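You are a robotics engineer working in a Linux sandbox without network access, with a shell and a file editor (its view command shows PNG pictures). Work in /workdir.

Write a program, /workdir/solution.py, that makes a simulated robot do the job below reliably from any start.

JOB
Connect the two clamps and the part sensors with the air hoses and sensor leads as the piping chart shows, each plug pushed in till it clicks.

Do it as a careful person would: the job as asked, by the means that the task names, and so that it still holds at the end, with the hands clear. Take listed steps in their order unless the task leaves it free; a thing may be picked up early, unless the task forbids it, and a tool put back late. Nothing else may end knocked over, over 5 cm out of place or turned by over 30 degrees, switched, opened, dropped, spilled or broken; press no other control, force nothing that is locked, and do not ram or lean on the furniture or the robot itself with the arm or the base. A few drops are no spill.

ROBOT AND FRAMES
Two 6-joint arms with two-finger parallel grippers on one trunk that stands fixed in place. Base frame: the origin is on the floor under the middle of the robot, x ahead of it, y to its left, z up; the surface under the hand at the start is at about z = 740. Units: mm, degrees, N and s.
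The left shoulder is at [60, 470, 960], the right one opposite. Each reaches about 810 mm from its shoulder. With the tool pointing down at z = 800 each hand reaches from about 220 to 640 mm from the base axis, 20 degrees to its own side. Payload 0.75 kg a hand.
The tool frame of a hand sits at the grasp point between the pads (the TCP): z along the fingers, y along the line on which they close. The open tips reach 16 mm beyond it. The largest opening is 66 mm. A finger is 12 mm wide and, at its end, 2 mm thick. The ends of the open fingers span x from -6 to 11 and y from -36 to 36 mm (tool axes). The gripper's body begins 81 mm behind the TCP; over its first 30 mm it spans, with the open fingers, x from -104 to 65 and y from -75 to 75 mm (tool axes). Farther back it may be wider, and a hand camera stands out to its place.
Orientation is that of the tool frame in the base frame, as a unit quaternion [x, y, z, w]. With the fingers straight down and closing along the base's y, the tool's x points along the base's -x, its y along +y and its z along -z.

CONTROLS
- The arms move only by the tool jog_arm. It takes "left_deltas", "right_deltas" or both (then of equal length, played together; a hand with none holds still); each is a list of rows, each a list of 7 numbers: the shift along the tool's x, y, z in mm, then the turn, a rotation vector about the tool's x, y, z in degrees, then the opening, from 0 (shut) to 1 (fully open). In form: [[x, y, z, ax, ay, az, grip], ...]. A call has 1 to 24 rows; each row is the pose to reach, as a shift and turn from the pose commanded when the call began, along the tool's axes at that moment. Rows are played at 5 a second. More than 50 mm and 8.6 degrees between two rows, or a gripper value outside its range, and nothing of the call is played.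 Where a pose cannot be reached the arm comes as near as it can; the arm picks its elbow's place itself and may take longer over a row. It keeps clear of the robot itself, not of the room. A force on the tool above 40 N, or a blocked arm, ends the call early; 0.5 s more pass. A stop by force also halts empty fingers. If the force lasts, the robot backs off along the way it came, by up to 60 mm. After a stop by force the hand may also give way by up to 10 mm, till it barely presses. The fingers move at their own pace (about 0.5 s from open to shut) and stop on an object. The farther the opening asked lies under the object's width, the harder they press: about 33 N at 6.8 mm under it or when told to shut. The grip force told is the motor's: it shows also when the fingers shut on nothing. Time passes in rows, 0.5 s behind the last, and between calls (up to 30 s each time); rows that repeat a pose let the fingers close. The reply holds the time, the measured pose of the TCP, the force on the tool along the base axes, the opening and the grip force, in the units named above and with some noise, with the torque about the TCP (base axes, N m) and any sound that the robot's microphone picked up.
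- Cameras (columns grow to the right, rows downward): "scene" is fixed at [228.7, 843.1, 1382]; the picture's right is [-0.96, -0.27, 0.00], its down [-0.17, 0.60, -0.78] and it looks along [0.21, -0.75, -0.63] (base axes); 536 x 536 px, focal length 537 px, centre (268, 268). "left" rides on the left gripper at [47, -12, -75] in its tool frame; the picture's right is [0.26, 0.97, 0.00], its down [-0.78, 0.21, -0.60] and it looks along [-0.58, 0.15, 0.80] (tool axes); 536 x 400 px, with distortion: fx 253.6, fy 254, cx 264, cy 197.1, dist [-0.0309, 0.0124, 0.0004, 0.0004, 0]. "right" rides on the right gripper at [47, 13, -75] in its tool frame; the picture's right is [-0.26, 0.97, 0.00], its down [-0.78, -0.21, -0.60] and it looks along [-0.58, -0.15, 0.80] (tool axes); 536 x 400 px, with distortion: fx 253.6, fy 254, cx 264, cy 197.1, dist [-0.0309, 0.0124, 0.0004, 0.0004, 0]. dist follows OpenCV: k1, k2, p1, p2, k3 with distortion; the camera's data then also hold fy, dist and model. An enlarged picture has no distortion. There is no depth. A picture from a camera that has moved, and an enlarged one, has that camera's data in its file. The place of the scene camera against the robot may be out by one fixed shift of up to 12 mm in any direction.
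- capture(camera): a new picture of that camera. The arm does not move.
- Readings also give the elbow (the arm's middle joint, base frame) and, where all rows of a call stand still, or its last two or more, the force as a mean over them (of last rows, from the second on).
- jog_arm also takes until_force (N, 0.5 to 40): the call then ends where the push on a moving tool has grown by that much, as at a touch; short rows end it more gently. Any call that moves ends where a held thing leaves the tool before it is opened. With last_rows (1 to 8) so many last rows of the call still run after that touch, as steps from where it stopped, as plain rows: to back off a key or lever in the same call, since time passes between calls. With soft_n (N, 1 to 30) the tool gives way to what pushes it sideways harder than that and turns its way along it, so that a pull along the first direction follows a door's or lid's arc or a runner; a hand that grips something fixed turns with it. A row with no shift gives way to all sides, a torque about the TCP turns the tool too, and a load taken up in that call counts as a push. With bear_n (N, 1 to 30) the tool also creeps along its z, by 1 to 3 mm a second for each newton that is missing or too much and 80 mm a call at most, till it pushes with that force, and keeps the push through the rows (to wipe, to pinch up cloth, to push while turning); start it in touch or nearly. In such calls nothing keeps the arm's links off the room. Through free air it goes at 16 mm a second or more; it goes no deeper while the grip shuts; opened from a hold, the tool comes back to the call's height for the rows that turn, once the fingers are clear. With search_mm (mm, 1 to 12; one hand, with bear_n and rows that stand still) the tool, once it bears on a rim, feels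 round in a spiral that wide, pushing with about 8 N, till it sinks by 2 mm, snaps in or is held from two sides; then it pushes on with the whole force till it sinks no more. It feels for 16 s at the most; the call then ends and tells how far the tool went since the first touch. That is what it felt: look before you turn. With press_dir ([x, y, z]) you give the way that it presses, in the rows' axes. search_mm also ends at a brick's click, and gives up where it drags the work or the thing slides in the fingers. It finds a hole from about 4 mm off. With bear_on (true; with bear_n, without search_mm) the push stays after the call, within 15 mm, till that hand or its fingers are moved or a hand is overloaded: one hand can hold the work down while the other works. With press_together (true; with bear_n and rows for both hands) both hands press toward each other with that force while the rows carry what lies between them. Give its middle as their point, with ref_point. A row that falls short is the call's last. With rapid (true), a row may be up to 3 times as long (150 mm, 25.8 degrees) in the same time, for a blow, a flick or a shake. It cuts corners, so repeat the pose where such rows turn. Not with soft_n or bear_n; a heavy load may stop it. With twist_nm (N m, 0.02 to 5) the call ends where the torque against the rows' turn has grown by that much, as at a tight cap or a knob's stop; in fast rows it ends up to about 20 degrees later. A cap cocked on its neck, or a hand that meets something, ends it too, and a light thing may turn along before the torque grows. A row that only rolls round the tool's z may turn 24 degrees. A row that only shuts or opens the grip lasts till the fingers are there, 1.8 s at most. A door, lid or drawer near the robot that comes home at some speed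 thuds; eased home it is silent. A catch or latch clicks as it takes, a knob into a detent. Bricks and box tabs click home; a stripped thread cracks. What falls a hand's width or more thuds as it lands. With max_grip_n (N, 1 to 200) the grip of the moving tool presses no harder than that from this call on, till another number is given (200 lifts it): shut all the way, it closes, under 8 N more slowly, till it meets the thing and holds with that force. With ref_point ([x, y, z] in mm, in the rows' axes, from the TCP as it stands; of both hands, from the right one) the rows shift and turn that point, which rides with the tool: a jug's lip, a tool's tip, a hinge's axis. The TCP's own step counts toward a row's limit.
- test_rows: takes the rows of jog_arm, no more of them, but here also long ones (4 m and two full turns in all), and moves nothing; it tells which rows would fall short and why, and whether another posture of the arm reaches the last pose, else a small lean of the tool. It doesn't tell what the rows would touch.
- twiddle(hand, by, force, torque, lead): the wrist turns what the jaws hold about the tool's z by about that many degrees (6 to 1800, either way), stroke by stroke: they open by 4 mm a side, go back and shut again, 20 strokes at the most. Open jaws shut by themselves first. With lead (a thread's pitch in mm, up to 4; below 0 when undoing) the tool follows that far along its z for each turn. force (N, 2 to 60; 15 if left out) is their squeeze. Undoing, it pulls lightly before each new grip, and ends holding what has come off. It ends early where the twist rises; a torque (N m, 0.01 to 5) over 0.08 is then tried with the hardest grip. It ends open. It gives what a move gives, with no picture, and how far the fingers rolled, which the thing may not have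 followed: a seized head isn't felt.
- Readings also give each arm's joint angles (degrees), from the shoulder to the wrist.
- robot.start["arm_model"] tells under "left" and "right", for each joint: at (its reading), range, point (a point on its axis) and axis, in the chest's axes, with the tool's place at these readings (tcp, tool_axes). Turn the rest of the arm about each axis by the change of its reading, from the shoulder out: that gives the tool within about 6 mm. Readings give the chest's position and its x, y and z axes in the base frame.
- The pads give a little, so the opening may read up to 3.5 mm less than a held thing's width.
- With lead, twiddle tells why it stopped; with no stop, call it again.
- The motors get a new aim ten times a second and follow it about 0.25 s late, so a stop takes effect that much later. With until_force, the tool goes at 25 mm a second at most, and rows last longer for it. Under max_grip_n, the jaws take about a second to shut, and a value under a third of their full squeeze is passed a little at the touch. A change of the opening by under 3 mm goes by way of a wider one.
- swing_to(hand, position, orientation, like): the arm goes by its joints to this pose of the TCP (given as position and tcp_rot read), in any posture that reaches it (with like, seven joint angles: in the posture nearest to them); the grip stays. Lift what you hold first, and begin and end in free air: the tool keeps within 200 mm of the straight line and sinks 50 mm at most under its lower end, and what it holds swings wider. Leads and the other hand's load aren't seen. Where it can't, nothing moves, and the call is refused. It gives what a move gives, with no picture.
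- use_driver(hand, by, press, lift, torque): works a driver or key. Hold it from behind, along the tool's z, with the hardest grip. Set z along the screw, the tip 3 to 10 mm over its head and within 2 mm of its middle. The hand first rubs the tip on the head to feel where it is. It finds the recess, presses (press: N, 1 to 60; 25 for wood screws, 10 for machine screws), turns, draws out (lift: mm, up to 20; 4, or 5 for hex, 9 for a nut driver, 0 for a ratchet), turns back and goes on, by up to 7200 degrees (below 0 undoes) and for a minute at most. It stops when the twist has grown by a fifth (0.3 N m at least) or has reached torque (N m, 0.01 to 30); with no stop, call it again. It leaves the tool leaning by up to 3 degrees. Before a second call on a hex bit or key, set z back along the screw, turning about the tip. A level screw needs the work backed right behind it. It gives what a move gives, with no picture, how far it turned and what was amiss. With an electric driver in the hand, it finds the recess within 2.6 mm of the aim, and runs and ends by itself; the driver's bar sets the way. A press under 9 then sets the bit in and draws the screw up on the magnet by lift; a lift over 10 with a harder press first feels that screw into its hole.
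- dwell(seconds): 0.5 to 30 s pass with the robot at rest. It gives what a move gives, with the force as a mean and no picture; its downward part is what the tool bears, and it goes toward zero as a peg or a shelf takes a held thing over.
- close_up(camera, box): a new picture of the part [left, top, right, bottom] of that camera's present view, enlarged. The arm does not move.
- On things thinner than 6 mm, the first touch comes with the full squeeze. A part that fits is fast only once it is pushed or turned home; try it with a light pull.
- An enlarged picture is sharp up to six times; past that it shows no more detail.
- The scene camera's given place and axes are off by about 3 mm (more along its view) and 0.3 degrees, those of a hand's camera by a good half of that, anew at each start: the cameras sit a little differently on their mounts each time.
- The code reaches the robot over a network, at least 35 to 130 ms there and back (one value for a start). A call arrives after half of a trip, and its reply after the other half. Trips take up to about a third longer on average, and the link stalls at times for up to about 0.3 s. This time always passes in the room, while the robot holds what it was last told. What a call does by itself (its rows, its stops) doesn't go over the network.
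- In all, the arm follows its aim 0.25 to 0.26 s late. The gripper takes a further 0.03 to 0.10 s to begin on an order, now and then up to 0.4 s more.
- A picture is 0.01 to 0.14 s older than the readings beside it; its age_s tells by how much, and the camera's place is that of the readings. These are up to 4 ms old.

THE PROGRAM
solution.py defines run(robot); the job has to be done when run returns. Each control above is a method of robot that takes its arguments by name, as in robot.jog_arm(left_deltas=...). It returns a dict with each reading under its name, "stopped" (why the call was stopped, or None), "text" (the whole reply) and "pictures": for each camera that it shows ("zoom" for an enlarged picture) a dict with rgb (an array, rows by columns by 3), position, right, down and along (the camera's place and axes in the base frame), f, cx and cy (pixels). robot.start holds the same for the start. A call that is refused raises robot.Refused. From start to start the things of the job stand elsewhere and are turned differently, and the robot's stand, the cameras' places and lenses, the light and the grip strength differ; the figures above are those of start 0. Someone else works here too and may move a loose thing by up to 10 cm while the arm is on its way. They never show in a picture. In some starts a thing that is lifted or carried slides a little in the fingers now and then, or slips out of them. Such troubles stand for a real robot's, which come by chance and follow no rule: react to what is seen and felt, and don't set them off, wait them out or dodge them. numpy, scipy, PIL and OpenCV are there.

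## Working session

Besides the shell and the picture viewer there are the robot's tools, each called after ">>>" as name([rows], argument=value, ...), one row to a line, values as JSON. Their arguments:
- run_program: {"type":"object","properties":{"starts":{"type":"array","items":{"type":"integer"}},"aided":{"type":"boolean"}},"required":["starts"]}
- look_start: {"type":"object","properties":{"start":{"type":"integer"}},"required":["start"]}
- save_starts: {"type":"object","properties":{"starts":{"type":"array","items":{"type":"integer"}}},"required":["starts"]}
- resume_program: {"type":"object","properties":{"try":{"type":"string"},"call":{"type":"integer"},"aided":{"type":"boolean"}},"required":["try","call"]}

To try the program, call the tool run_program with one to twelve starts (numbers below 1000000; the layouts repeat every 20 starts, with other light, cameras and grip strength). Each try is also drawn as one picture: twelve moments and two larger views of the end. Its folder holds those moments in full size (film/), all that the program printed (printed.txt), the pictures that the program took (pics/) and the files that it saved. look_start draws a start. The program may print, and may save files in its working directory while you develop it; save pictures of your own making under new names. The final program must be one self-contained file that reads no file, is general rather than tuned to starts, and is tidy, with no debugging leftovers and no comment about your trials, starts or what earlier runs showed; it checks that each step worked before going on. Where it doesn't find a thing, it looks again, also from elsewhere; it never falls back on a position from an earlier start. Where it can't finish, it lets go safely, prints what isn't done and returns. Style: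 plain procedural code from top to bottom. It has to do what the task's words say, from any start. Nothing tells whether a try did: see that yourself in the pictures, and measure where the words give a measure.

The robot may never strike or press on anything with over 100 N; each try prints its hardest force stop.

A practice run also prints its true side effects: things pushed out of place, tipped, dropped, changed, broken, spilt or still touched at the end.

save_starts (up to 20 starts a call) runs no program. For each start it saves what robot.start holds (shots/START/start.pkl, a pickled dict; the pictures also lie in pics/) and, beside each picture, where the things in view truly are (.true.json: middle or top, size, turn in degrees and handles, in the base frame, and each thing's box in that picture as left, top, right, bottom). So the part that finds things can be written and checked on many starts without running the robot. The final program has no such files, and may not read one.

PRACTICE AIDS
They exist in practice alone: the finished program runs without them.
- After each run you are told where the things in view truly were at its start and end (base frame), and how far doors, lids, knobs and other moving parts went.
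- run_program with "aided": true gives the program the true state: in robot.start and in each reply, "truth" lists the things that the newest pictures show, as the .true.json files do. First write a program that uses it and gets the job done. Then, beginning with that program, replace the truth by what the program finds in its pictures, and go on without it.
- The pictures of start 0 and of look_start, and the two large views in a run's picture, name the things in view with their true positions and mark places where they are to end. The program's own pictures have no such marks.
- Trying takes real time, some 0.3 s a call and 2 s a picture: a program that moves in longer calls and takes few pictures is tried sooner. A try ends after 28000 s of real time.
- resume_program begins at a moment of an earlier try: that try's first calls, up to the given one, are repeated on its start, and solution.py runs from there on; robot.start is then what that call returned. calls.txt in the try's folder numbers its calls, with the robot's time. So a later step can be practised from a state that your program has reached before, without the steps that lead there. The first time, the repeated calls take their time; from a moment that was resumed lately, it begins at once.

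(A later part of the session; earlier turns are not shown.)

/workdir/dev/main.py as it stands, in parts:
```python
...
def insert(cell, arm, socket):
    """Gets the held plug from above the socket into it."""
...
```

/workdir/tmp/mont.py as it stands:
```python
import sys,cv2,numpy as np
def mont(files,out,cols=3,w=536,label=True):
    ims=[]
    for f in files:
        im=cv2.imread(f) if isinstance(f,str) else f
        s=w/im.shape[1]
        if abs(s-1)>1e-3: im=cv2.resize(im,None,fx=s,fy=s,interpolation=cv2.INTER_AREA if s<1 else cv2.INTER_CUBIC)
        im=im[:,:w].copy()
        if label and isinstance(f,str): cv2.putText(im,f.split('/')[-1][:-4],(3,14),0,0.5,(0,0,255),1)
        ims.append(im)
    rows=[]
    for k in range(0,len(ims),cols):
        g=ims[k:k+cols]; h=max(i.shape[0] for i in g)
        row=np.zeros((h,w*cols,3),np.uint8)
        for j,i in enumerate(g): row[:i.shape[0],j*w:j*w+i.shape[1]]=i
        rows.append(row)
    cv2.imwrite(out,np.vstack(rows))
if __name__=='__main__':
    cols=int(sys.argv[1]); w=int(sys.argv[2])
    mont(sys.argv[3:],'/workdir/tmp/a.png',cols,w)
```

View /workdir/tmp/e2.png

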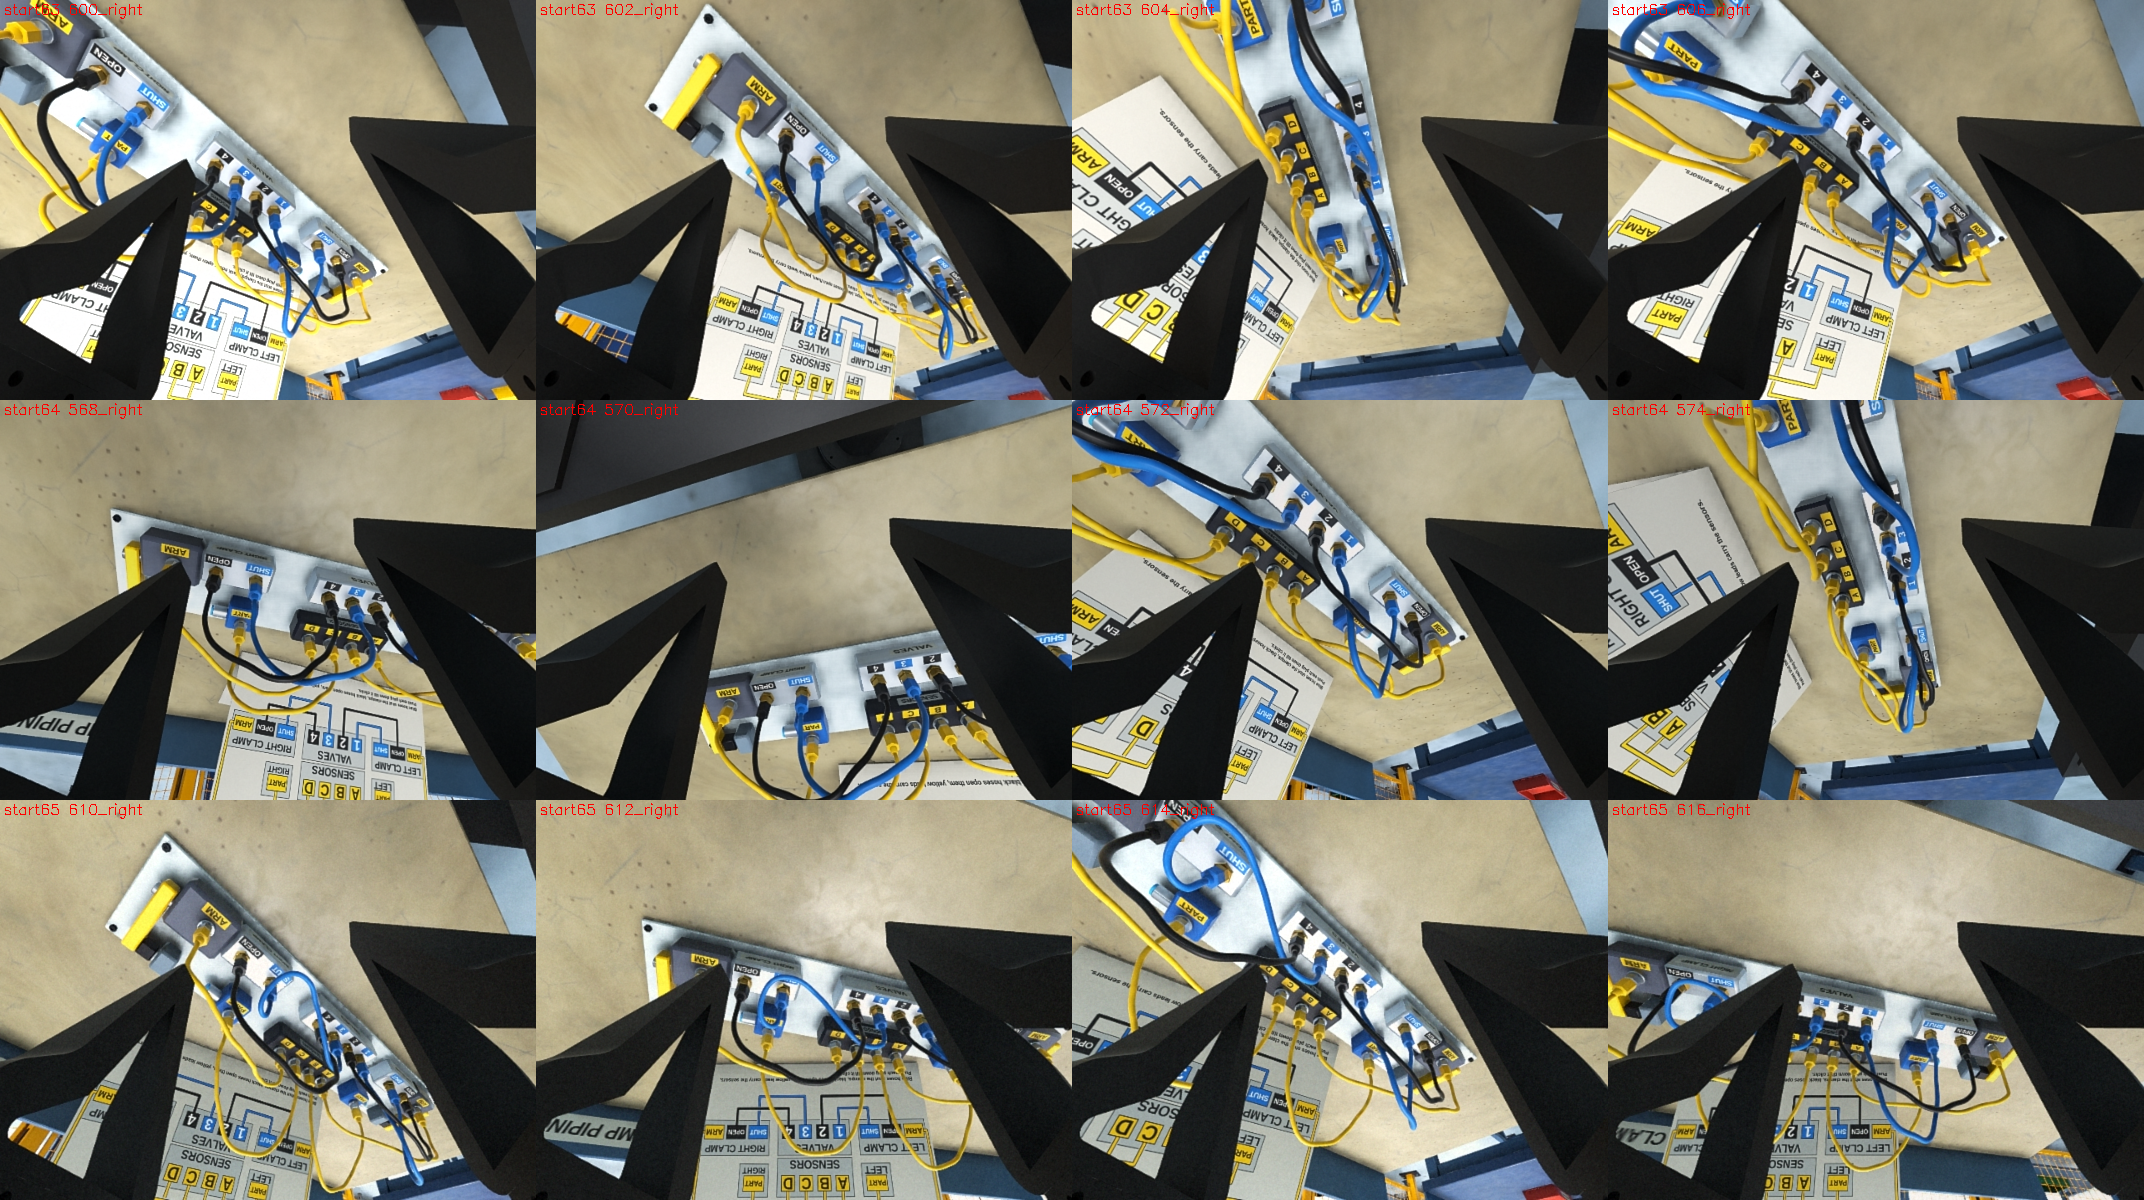

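View /workdir/tmp/e1.png

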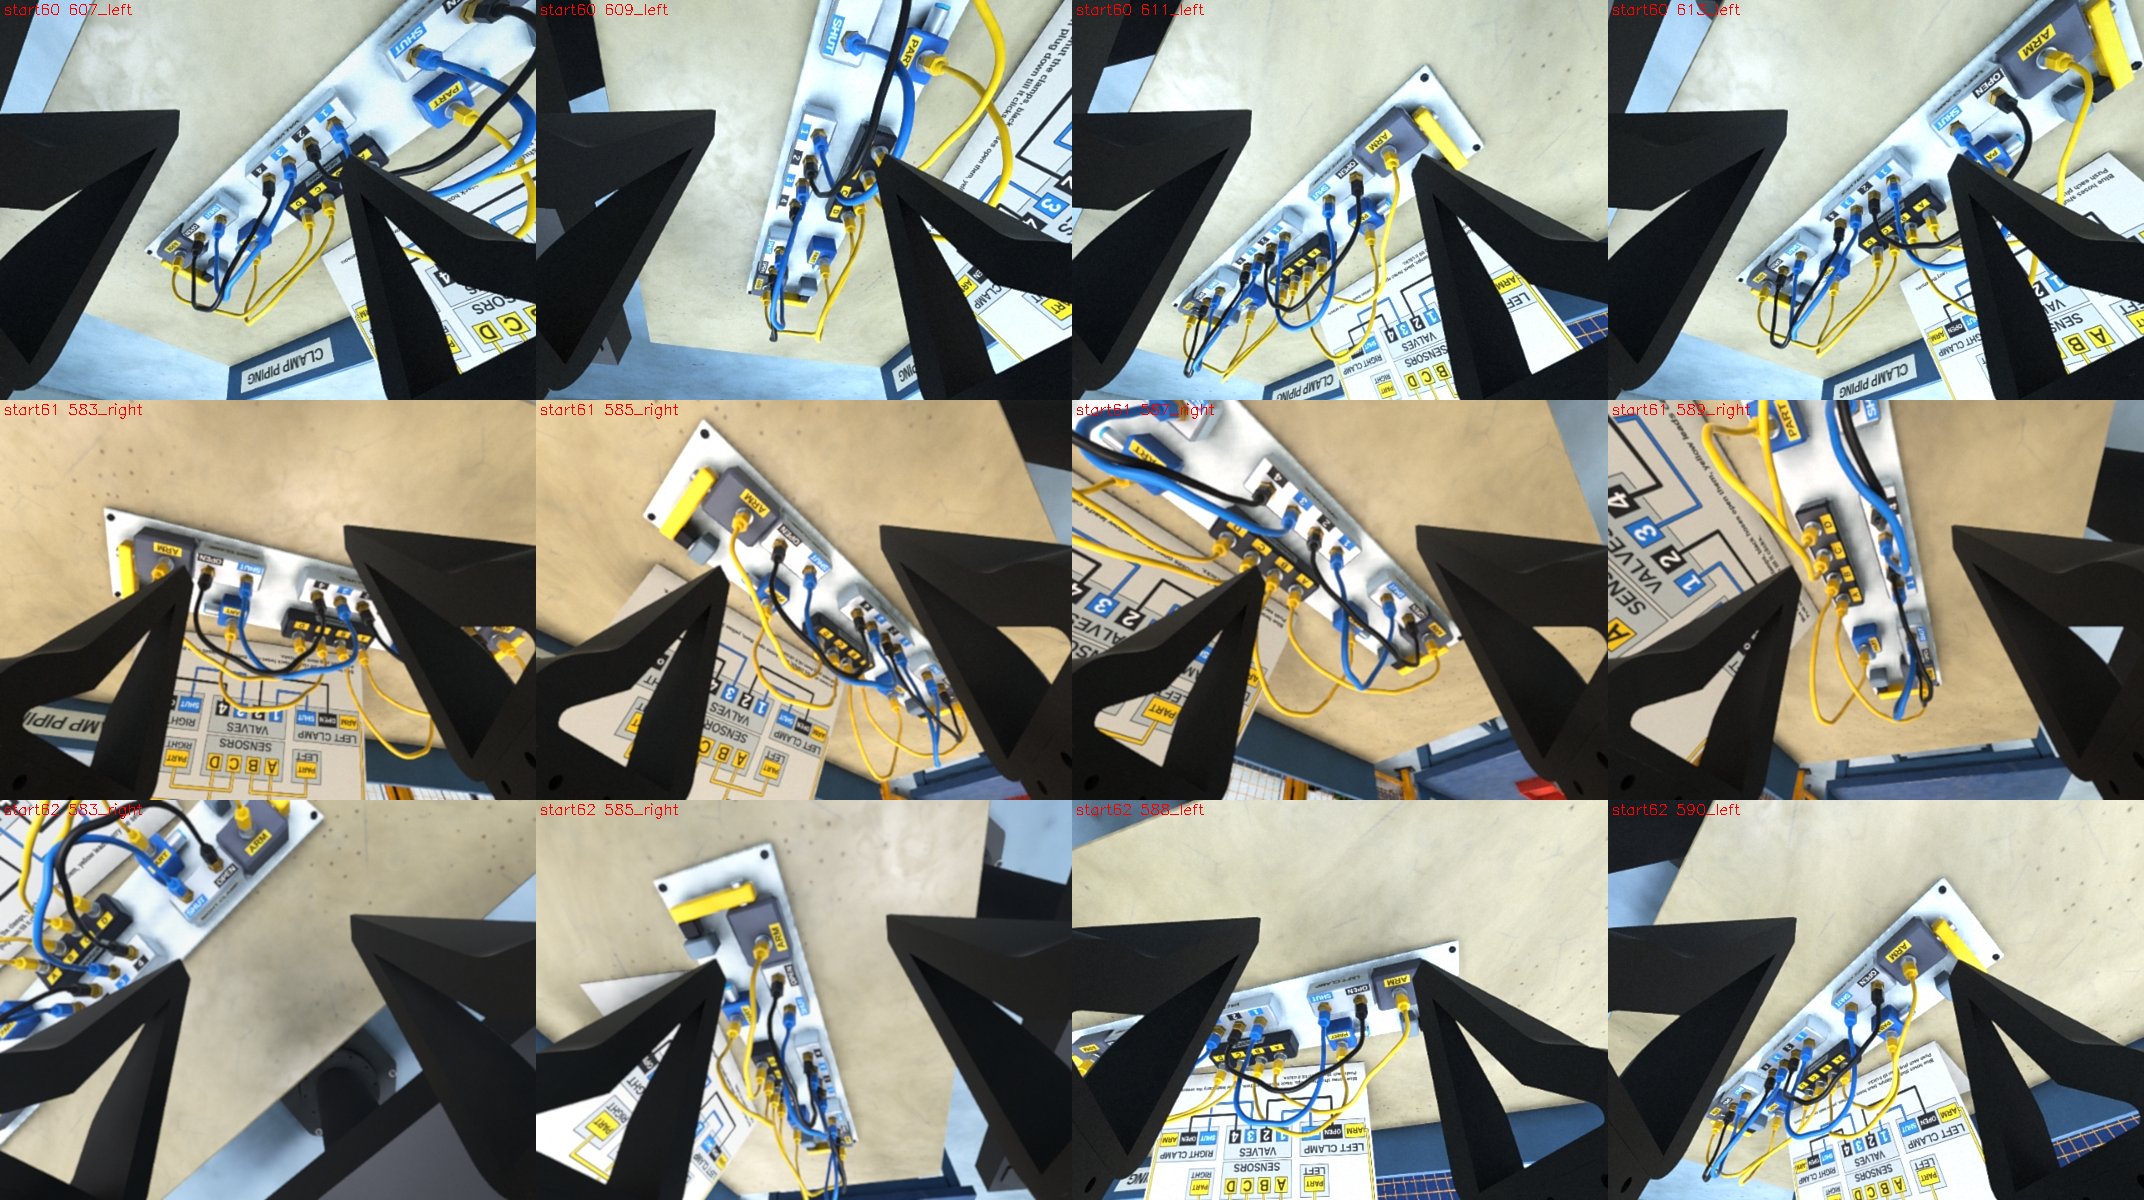

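View /workdir/tmp/e3.png

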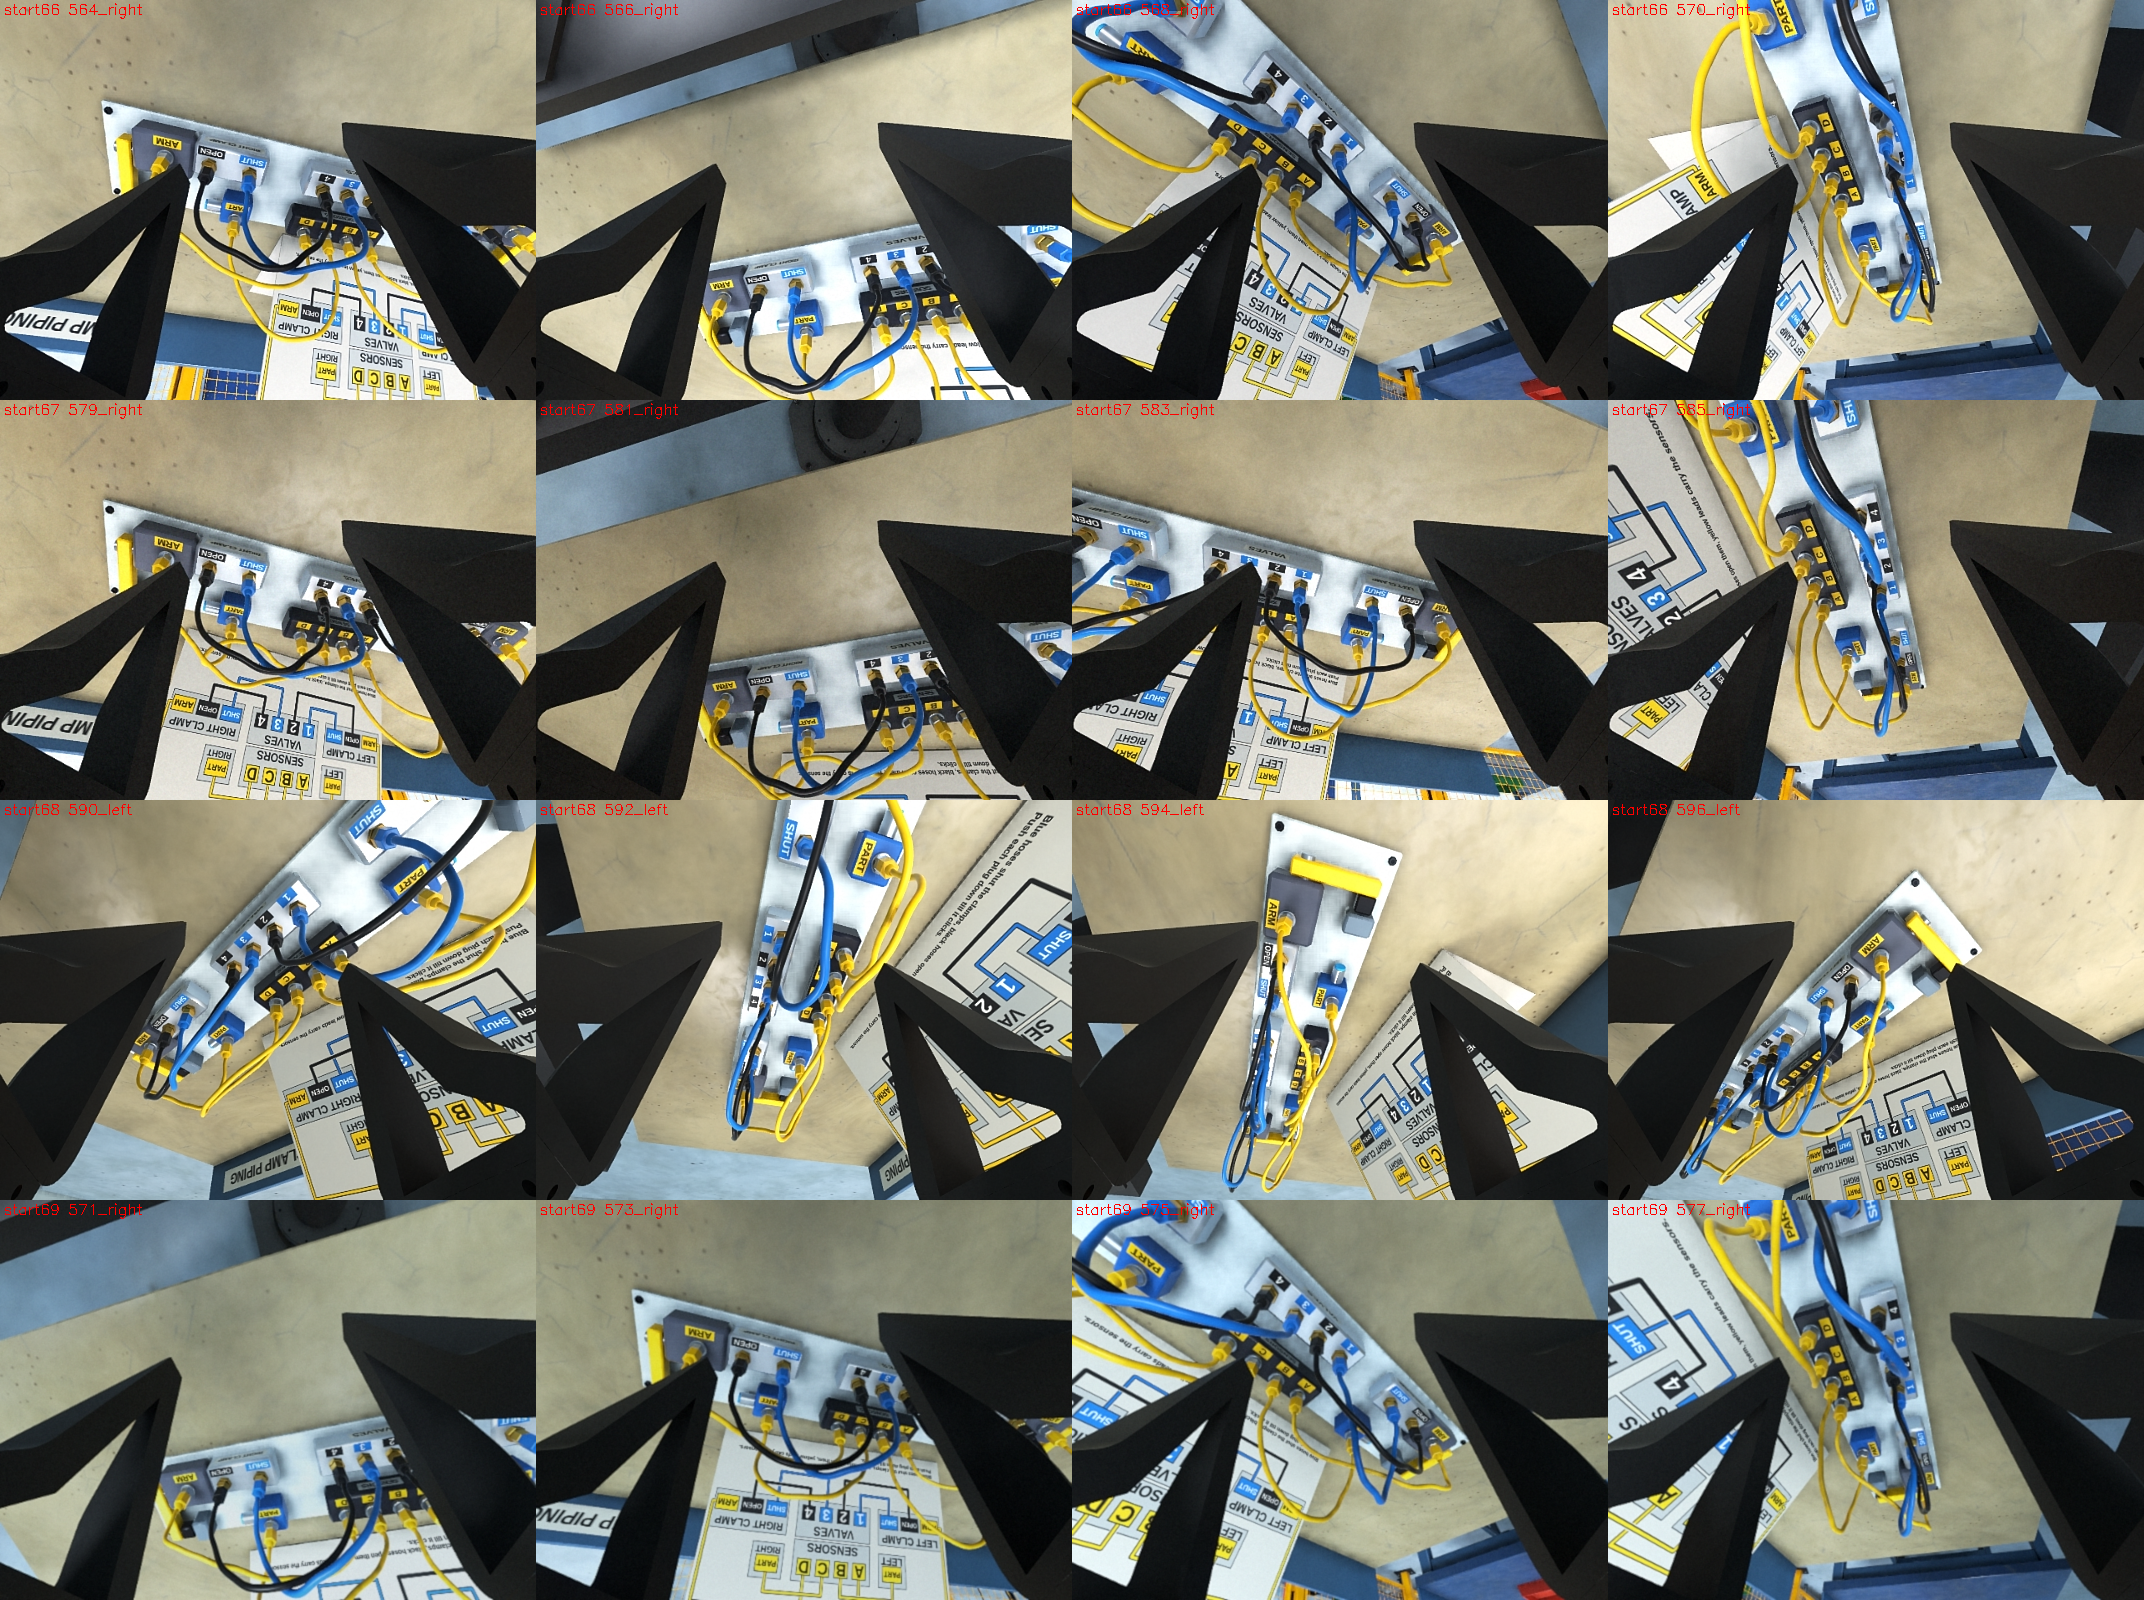

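```bash
cd /workdir && ls runs/029_start63/pics | tr '\n' ' ' | tail -c 1800; echo; sed -n 400,470p runs/029_start63/calls.txt | tr '\n' ';'
```

```text
_right.png 291_zoom.json 291_zoom.png 296_zoom.json 296_zoom.png 300_zoom.json 300_zoom.png 303_zoom.json 303_zoom.png 320_left.json 320_left.png 323_left.json 323_left.png 325_left.json 325_left.png 328_zoom.json 328_zoom.png 334_zoom.json 334_zoom.png 338_zoom.json 338_zoom.png 341_zoom.json 341_zoom.png 355_left.json 355_left.png 357_left.json 357_left.png 361_zoom.json 361_zoom.png 366_zoom.json 366_zoom.png 370_zoom.json 370_zoom.png 373_zoom.json 373_zoom.png 389_right.json 389_right.png 391_right.json 391_right.png 393_right.json 393_right.png 396_zoom.json 396_zoom.png 404_right.json 404_right.png 406_right.json 406_right.png 408_right.json 408_right.png 410_zoom.json 410_zoom.png 416_zoom.json 416_zoom.png 421_zoom.json 421_zoom.png 424_zoom.json 424_zoom.png 438_right.json 438_right.png 440_right.json 440_right.png 442_zoom.json 442_zoom.png 448_zoom.json 448_zoom.png 452_zoom.json 452_zoom.png 455_zoom.json 455_zoom.png 469_left.json 469_left.png 471_left.json 471_left.png 475_left.json 475_left.png 477_zoom.json 477_zoom.png 482_zoom.json 482_zoom.png 485_zoom.json 485_zoom.png 488_zoom.json 488_zoom.png 500_left.json 500_left.png 502_left.json 502_left.png 504_zoom.json 504_zoom.png 509_zoom.json 509_zoom.png 513_zoom.json 513_zoom.png 516_zoom.json 516_zoom.png 533_right.json 533_right.png 535_right.json 535_right.png 537_right.json 537_right.png 540_zoom.json 540_zoom.png 542_zoom.json 542_zoom.png 548_zoom.json 548_zoom.png 552_zoom.json 552_zoom.png 555_zoom.json 555_zoom.png 570_right.json 570_right.png 572_right.json 572_right.png 574_zoom.json 574_zoom.png 579_zoom.json 579_zoom.png 583_zoom.json 583_zoom.png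 586_zoom.json 586_zoom.png 600_right.json 600_right.png 602_right.json 602_right.png 604_right.json 604_right.png 606_right.json 606_right.png 
400 677.3 s jog_arm;401 679.3 s jog_arm;402 679.3 s close_up;403 681.8 s jog_arm;404 682.7 s swing_to;405 685.9 s jog_arm;406 685.9 s close_up;407 687.5 s jog_arm;408 688.4 s jog_arm;409 688.4 s close_up;410 689.2 s jog_arm;411 690.0 s jog_arm;412 691.3 s jog_arm;413 692.7 s jog_arm;414 694.0 s jog_arm;415 695.4 s jog_arm;416 696.5 s jog_arm;417 697.7 s jog_arm;418 699.7 s jog_arm;419 701.7 s jog_arm;420 703.0 s swing_to;421 706.1 s jog_arm;422 710.1 s jog_arm;423 710.1 s capture;424 712.0 s jog_arm;425 712.1 s capture;426 717.6 s jog_arm;427 719.2 s jog_arm;428 719.2 s capture;429 725.9 s jog_arm;430 725.9 s close_up;431 727.6 s jog_arm;432 729.2 s jog_arm;433 730.4 s jog_arm;434 732.1 s jog_arm;435 732.2 s close_up;436 737.7 s jog_arm;437 738.5 s jog_arm;438 738.5 s close_up;439 739.8 s jog_arm;440 740.5 s jog_arm;441 740.6 s close_up;442 741.4 s jog_arm;443 742.1 s jog_arm;444 743.5 s jog_arm;445 744.9 s jog_arm;446 746.2 s jog_arm;447 747.6 s jog_arm;448 748.8 s jog_arm;449 749.7 s jog_arm;450 751.7 s jog_arm;451 756.6 s jog_arm;452 756.7 s capture;453 759.0 s jog_arm;454 759.0 s capture;455 763.3 s jog_arm;456 763.4 s close_up;457 765.2 s jog_arm;458 766.7 s jog_arm;459 767.9 s jog_arm;460 769.6 s jog_arm;461 769.7 s close_up;462 772.1 s jog_arm;463 773.4 s swing_to;464 777.0 s jog_arm;465 777.0 s close_up;466 778.5 s jog_arm;467 779.4 s jog_arm;468 779.4 s close_up;469 780.2 s jog_arm;470 781.0 s jog_arm;
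```

```bash
cd /workdir && ls runs/029_start69/pics | grep png | tr '\n' ' ' | tail -c 500; echo; sed -n 355,385p runs/029_start63/calls.txt | tr '\n' ';'; echo; sed -n 480,528p runs/029_start69/calls.txt | tr '\n' ';'; cat tmp/v.py | head -20; cat runs/029_start63/pics/396_zoom.json
```

```text
png 426_left.png 428_left.png 430_zoom.png 435_zoom.png 439_zoom.png 442_zoom.png 457_right.png 459_right.png 462_zoom.png 464_zoom.png 470_zoom.png 472_zoom.png 475_zoom.png 489_right.png 491_right.png 493_right.png 495_right.png 498_zoom.png 500_zoom.png 507_right.png 509_right.png 511_right.png 514_zoom.png 519_zoom.png 526_zoom.png 529_zoom.png 542_right.png 544_right.png 546_zoom.png 548_zoom.png 554_zoom.png 556_zoom.png 559_zoom.png 571_right.png 573_right.png 575_right.png 577_right.png 
355 610.2 s jog_arm;356 611.5 s swing_to;357 612.6 s jog_arm;358 614.2 s jog_arm;359 617.2 s jog_arm;360 617.2 s capture;361 619.3 s jog_arm;362 619.3 s capture;363 621.8 s jog_arm;364 621.8 s capture;365 628.7 s jog_arm;366 628.7 s close_up;367 630.5 s jog_arm;368 632.0 s jog_arm;369 633.2 s jog_arm;370 634.4 s jog_arm;371 636.1 s jog_arm;372 636.2 s close_up;373 639.5 s jog_arm;374 640.5 s swing_to;375 643.7 s jog_arm;376 643.7 s close_up;377 645.3 s jog_arm;378 646.1 s jog_arm;379 646.1 s close_up;380 647.0 s jog_arm;381 647.7 s jog_arm;382 648.6 s jog_arm;383 649.9 s jog_arm;384 651.3 s jog_arm;385 652.6 s jog_arm;
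480 821.5 s close_up;481 822.3 s jog_arm;482 823.3 s jog_arm;483 824.6 s jog_arm;484 826.0 s jog_arm;485 827.4 s jog_arm;486 828.8 s jog_arm;487 829.9 s jog_arm;488 831.1 s jog_arm;489 833.1 s jog_arm;490 835.5 s jog_arm;491 836.5 s swing_to;492 839.9 s jog_arm;493 840.0 s capture;494 842.3 s jog_arm;495 842.3 s capture;496 846.3 s jog_arm;497 846.4 s close_up;498 849.0 s jog_arm;499 849.0 s close_up;500 850.8 s jog_arm;501 852.4 s jog_arm;502 853.5 s jog_arm;503 855.3 s jog_arm;504 855.4 s close_up;505 859.7 s jog_arm;506 859.8 s close_up;507 861.2 s jog_arm;508 862.0 s jog_arm;509 862.0 s close_up;510 862.9 s jog_arm;511 863.6 s jog_arm;512 864.4 s jog_arm;513 865.8 s jog_arm;514 867.2 s jog_arm;515 868.5 s jog_arm;516 869.9 s jog_arm;517 871.1 s jog_arm;518 872.8 s jog_arm;519 874.7 s jog_arm;520 879.1 s jog_arm;521 879.2 s capture;522 881.4 s jog_arm;523 881.5 s capture;524 883.6 s jog_arm;525 883.6 s capture;526 885.7 s jog_arm;527 885.8 s capture;528 890.8 s jog_arm;import sys,pickle,cv2,glob
sys.path.insert(0,'/workdir/tmp')
from mont import mont
cols=int(sys.argv[1]); w=int(sys.argv[2]); ims=[]
for a in sys.argv[3:]:
    if ':' in a: run,a=a.split(':')
    for n in a.split(','):
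        if n.startswith('s'):
            f=glob.glob(f'/workdir/runs/{run}/s{int(n[1:]):04d}*.png')[0]; im=cv2.imread(f); t=f.split('/')[-1][:-4]
        else:
            p=pickle.load(open(f'/workdir/runs/{run}/v{int(n):03d}.pkl','rb')); im=p['rgb'][:,:,::-1].copy(); t=f"{n} {p['armname'][0]} {p['tag']}"
        cv2.putText(im,f"{run[-2:]} {t}",(3,14),0,0.5,(0,0,255),1); ims.append(im)
mont(ims,'/workdir/tmp/a.png',cols,w)
{"position": [302.1, -211.3, 870.9], "right": [0.8178, -0.26, -0.5133], "down": [-0.2408, -0.9649, 0.1051], "along": [-0.5226, 0.0376, -0.8517], "f": 575.6, "cx": 275.1, "cy": 404.9, "age_s": 0.031}
```

```bash
cd /workdir && cat > tmp/pv.py <<'EOF'
import sys,glob,cv2
sys.path.insert(0,'/workdir/tmp')
from mont import mont
cols=int(sys.argv[1]); w=int(sys.argv[2]); ims=[]
for a in sys.argv[3:]:
    r,ns=a.split(':')
    for n in ns.split(','):
        f=glob.glob(f'/workdir/runs/{r}/pics/{int(n):03d}_*.png')[0]
        im=cv2.imread(f); cv2.putText(im,r[4:]+' '+f.split('/')[-1][:-4],(3,14),0,0.5,(0,0,255),1); ims.append(im)
mont(ims,'/workdir/tmp/a.png',cols,w)
EOF
python3 tmp/pv.py 4 500 029_start63:389,391,393,396,404,406,408,410 029_start69:493,495,498,500,507,509,511,514; sed -n 335,360p runs/029_start63/calls.txt | tr '\n' ';'; echo;  sed -n 455,480p runs/029_start69/calls.txt | tr '\n' ';'
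```

```text
335 570.6 s jog_arm;336 572.0 s jog_arm;337 573.4 s jog_arm;338 574.7 s jog_arm;339 575.9 s jog_arm;340 577.0 s jog_arm;341 579.0 s jog_arm;342 581.4 s jog_arm;343 582.5 s swing_to;344 585.9 s jog_arm;345 589.9 s jog_arm;346 589.9 s capture;347 592.0 s jog_arm;348 592.0 s capture;349 594.9 s jog_arm;350 595.0 s capture;351 604.0 s jog_arm;352 606.8 s jog_arm;353 606.8 s close_up;354 608.6 s jog_arm;355 610.2 s jog_arm;356 611.5 s swing_to;357 612.6 s jog_arm;358 614.2 s jog_arm;359 617.2 s jog_arm;360 617.2 s capture;
455 771.5 s swing_to;456 772.9 s jog_arm;457 774.5 s jog_arm;458 779.3 s jog_arm;459 779.3 s capture;460 781.3 s jog_arm;461 781.3 s capture;462 783.6 s jog_arm;463 783.7 s capture;464 793.4 s jog_arm;465 795.1 s jog_arm;466 795.2 s close_up;467 797.1 s jog_arm;468 798.7 s jog_arm;469 799.8 s jog_arm;470 801.6 s jog_arm;471 801.7 s close_up;472 807.2 s jog_arm;473 812.0 s jog_arm;474 815.2 s jog_arm;475 816.2 s swing_to;476 819.0 s jog_arm;477 819.0 s close_up;478 820.6 s jog_arm;479 821.4 s jog_arm;480 821.5 s close_up;
```

View /workdir/tmp/a.png

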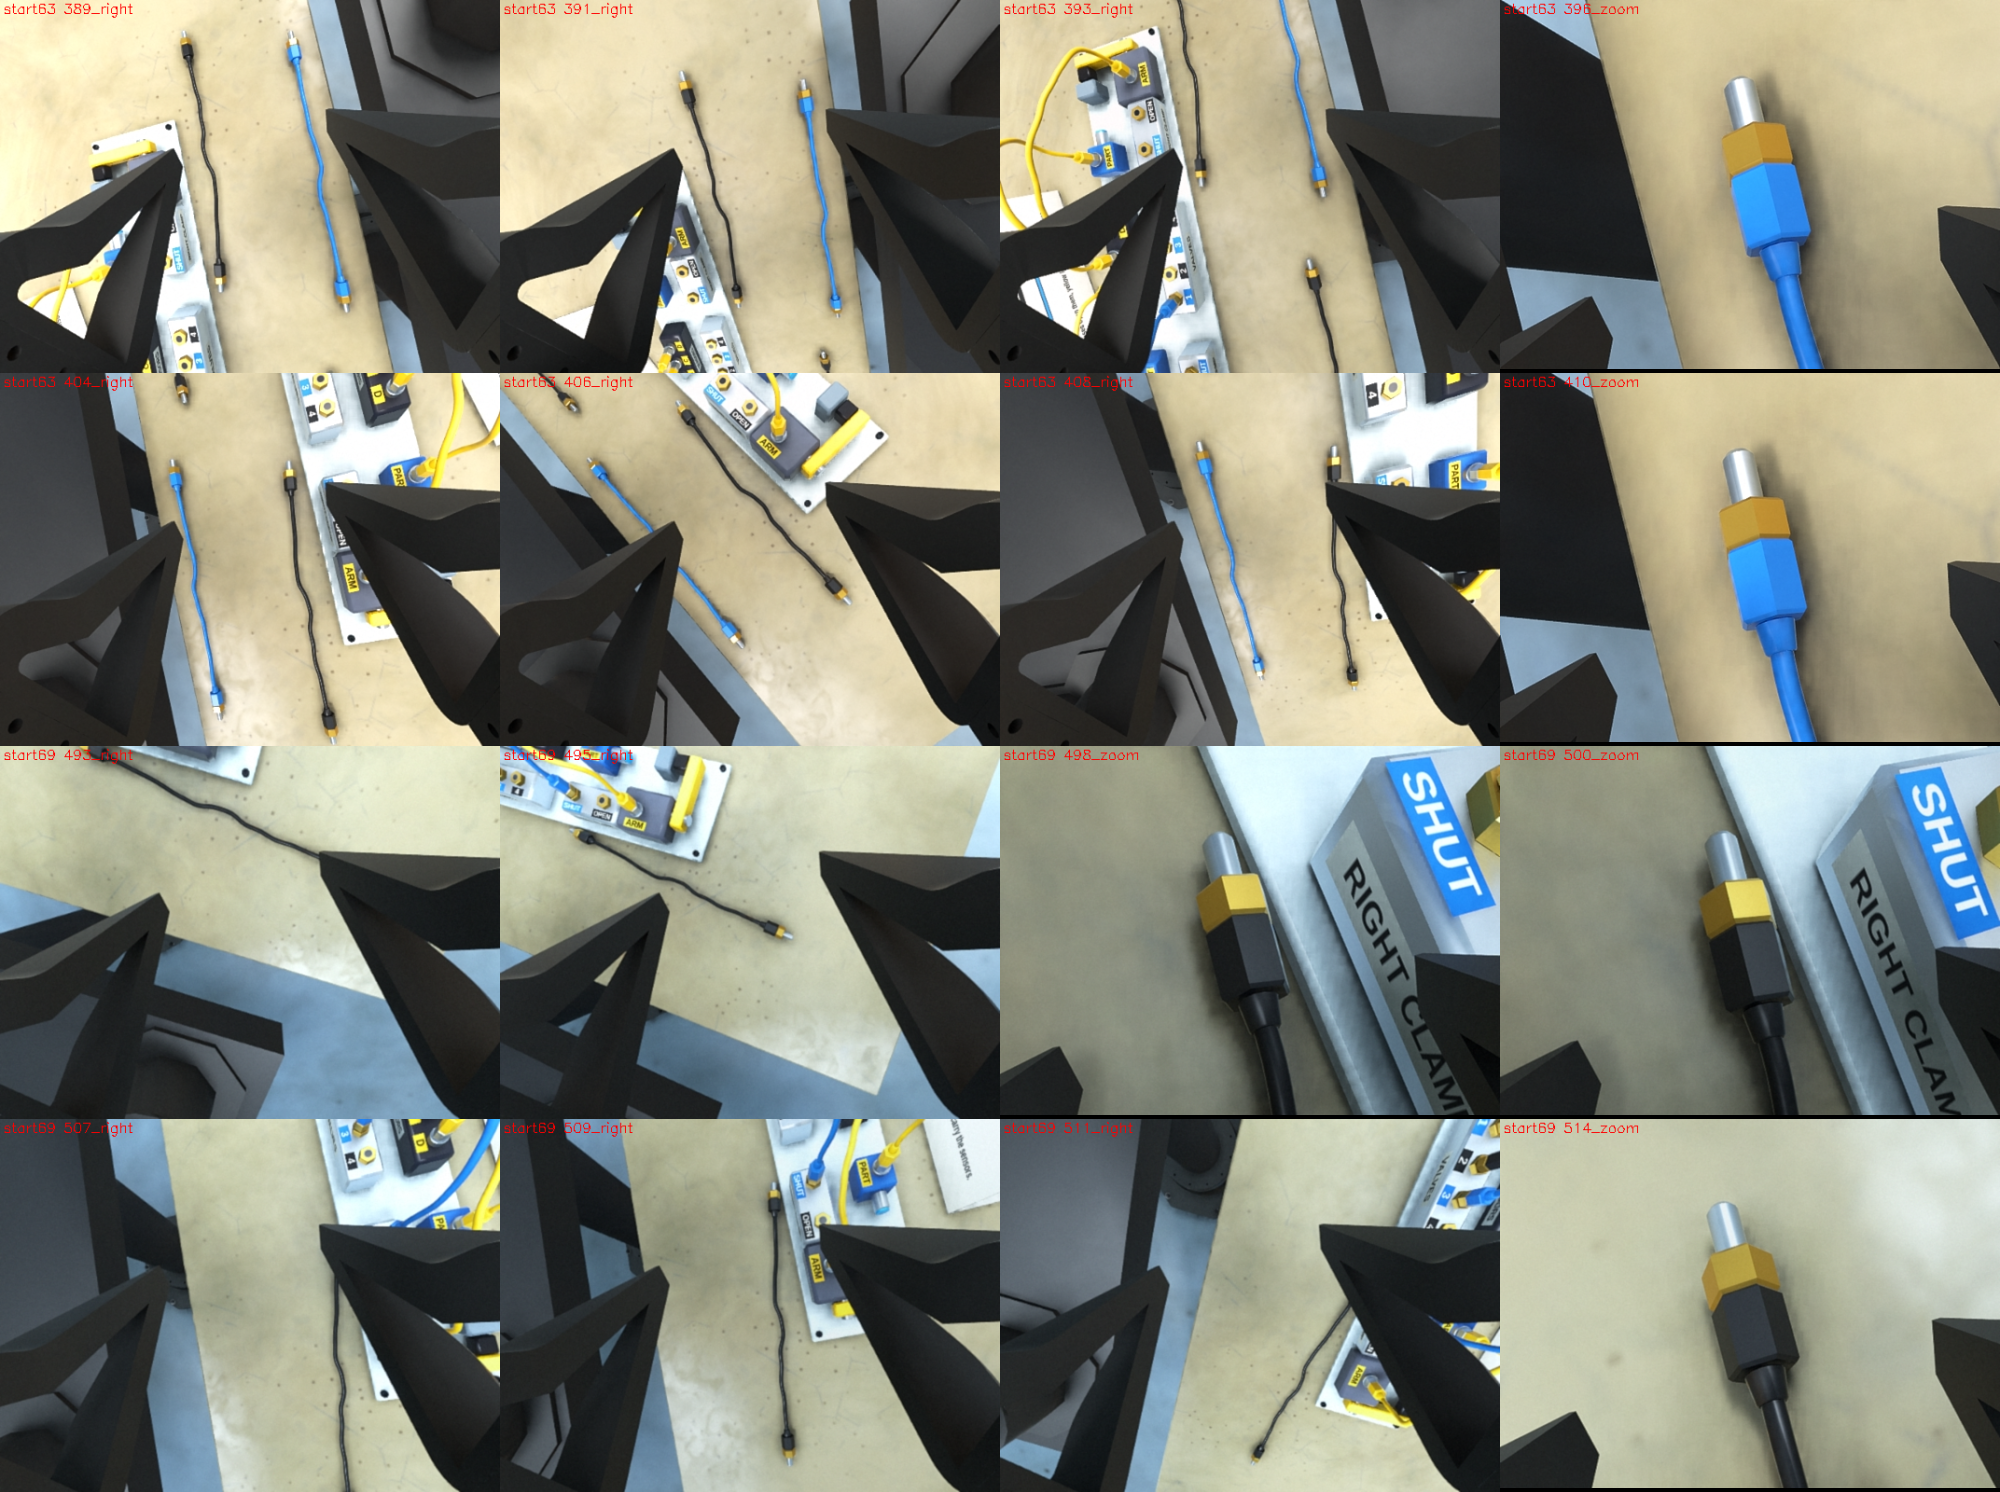

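```bash
cd /workdir && cat tmp/takes.py; cat dev/harness.py; timeout 200 python3 tmp/takes.py 028 | tail -40
```

```text
import sys,re,glob,pickle,numpy as np
sys.path.insert(0,'/workdir/dev')
from dbg import *
rows=[]
for f in sorted(sum([glob.glob(f'/workdir/runs/{r}_start*/log.txt') for r in sys.argv[1:]],[])):
    run=f.split('/')[-2]; J={j[0]:j for j in jogs(run)}
    L=open(f).read().split('\n')
    for i,l in enumerate(L):
        if '  room' in l:
            d=[x for x in L[i+1:i+6] if ' drive ' in x][:2]
            if len(d)<2: continue
            g=lambda x,k:np.array(eval(re.search(k+r' (\[.*?\])',x)[1]))
            c=int(d[1].split()[0][2:]); 
            if c+1 not in J: continue
            z=g(d[1],'(?:left|right)')[2]
            rows.append((run,c,z,g(d[0],'err')[2],g(d[1],'err')[2],g(d[0],'F')[2],g(d[1],'F')[2],J[c+1][4][2],length(np.array(J[c+1][4]))))
rows.sort(key=lambda r:-r[-1])
for r in rows[:30]: print(r[0],r[1],*[f'{x:.1f}' for x in r[2:]])
a=np.array([r[2:] for r in rows]); print(len(a)); print(np.percentile(a,[5,25,50,75,95],axis=0).round(1))
import sys; sys.path.insert(0,'/workdir/dev')
from dbg import *
def run(robot): full(robot,3600)
028_start52 130 771.0 0.2 -0.1 1.4 2.6 2.2 11.8
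028_start57 591 813.0 -1.8 0.1 3.6 2.7 5.9 10.7
028_start55 104 756.0 -0.6 4.7 2.8 4.5 3.9 9.9
028_start54 356 756.0 -0.8 0.7 4.2 7.2 7.5 9.7
028_start54 39 756.0 0.7 0.2 1.8 3.5 4.7 9.4
028_start56 489 757.0 0.9 0.5 2.3 4.0 6.5 9.3
028_start55 232 755.0 -1.4 0.6 1.3 4.3 3.9 9.1
028_start50 162 759.0 0.2 0.7 1.8 3.6 3.8 9.1
028_start57 40 755.0 -2.4 2.3 3.3 5.4 4.2 9.0
028_start54 164 757.0 -0.8 0.3 2.9 2.7 4.4 9.0
028_start56 296 760.0 0.1 0.1 2.1 3.0 2.6 8.9
028_start51 446 755.0 -4.4 1.2 1.4 5.6 4.0 8.8
028_start53 223 757.0 0.1 1.6 3.4 7.7 6.6 8.7
028_start51 182 755.0 0.2 -0.5 2.2 3.7 2.5 8.6
028_start57 741 816.0 -0.1 -0.3 2.3 3.2 4.6 8.6
028_start54 329 777.0 2.9 -1.8 -3.0 1.4 1.7 8.5
028_start58 39 754.0 1.5 0.1 3.0 4.1 2.5 8.4
028_start52 160 757.0 -2.0 1.9 2.3 2.2 4.1 8.4
028_start54 134 772.0 -0.2 -0.2 2.1 1.8 1.7 8.4
028_start55 415 754.0 -1.2 0.8 2.7 7.6 6.5 8.4
028_start57 103 755.0 -0.6 1.4 3.8 9.3 6.9 8.2
028_start57 790 818.0 -0.2 0.3 3.3 4.0 3.8 8.2
028_start59 298 758.0 -0.8 3.3 2.0 6.5 4.4 8.1
028_start51 120 756.0 0.3 1.4 2.1 4.2 3.6 7.9
028_start52 39 755.0 1.2 0.3 2.5 3.9 3.8 7.8
028_start50 98 758.0 -0.5 0.2 3.4 4.2 4.0 7.8
028_start54 421 755.0 0.8 1.3 1.7 4.9 6.3 7.8
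028_start50 39 758.0 0.1 2.6 1.5 6.5 5.2 7.7
028_start50 291 757.0 -0.5 2.9 3.3 7.0 4.8 7.4
028_start53 37 756.0 0.9 1.2 2.4 5.8 6.5 6.9
165
[[754.   -1.9  -1.6  -3.    1.8   0.3   1.8]
 [756.   -0.8  -0.4   1.9   2.4   1.8   3.3]
 [762.   -0.4   0.2   2.3   3.    2.8   4.9]
 [774.    0.1   1.1   2.8   4.9   4.1   6.3]
 [777.    1.2   3.6   3.4  13.2   5.8   9. ]]
```

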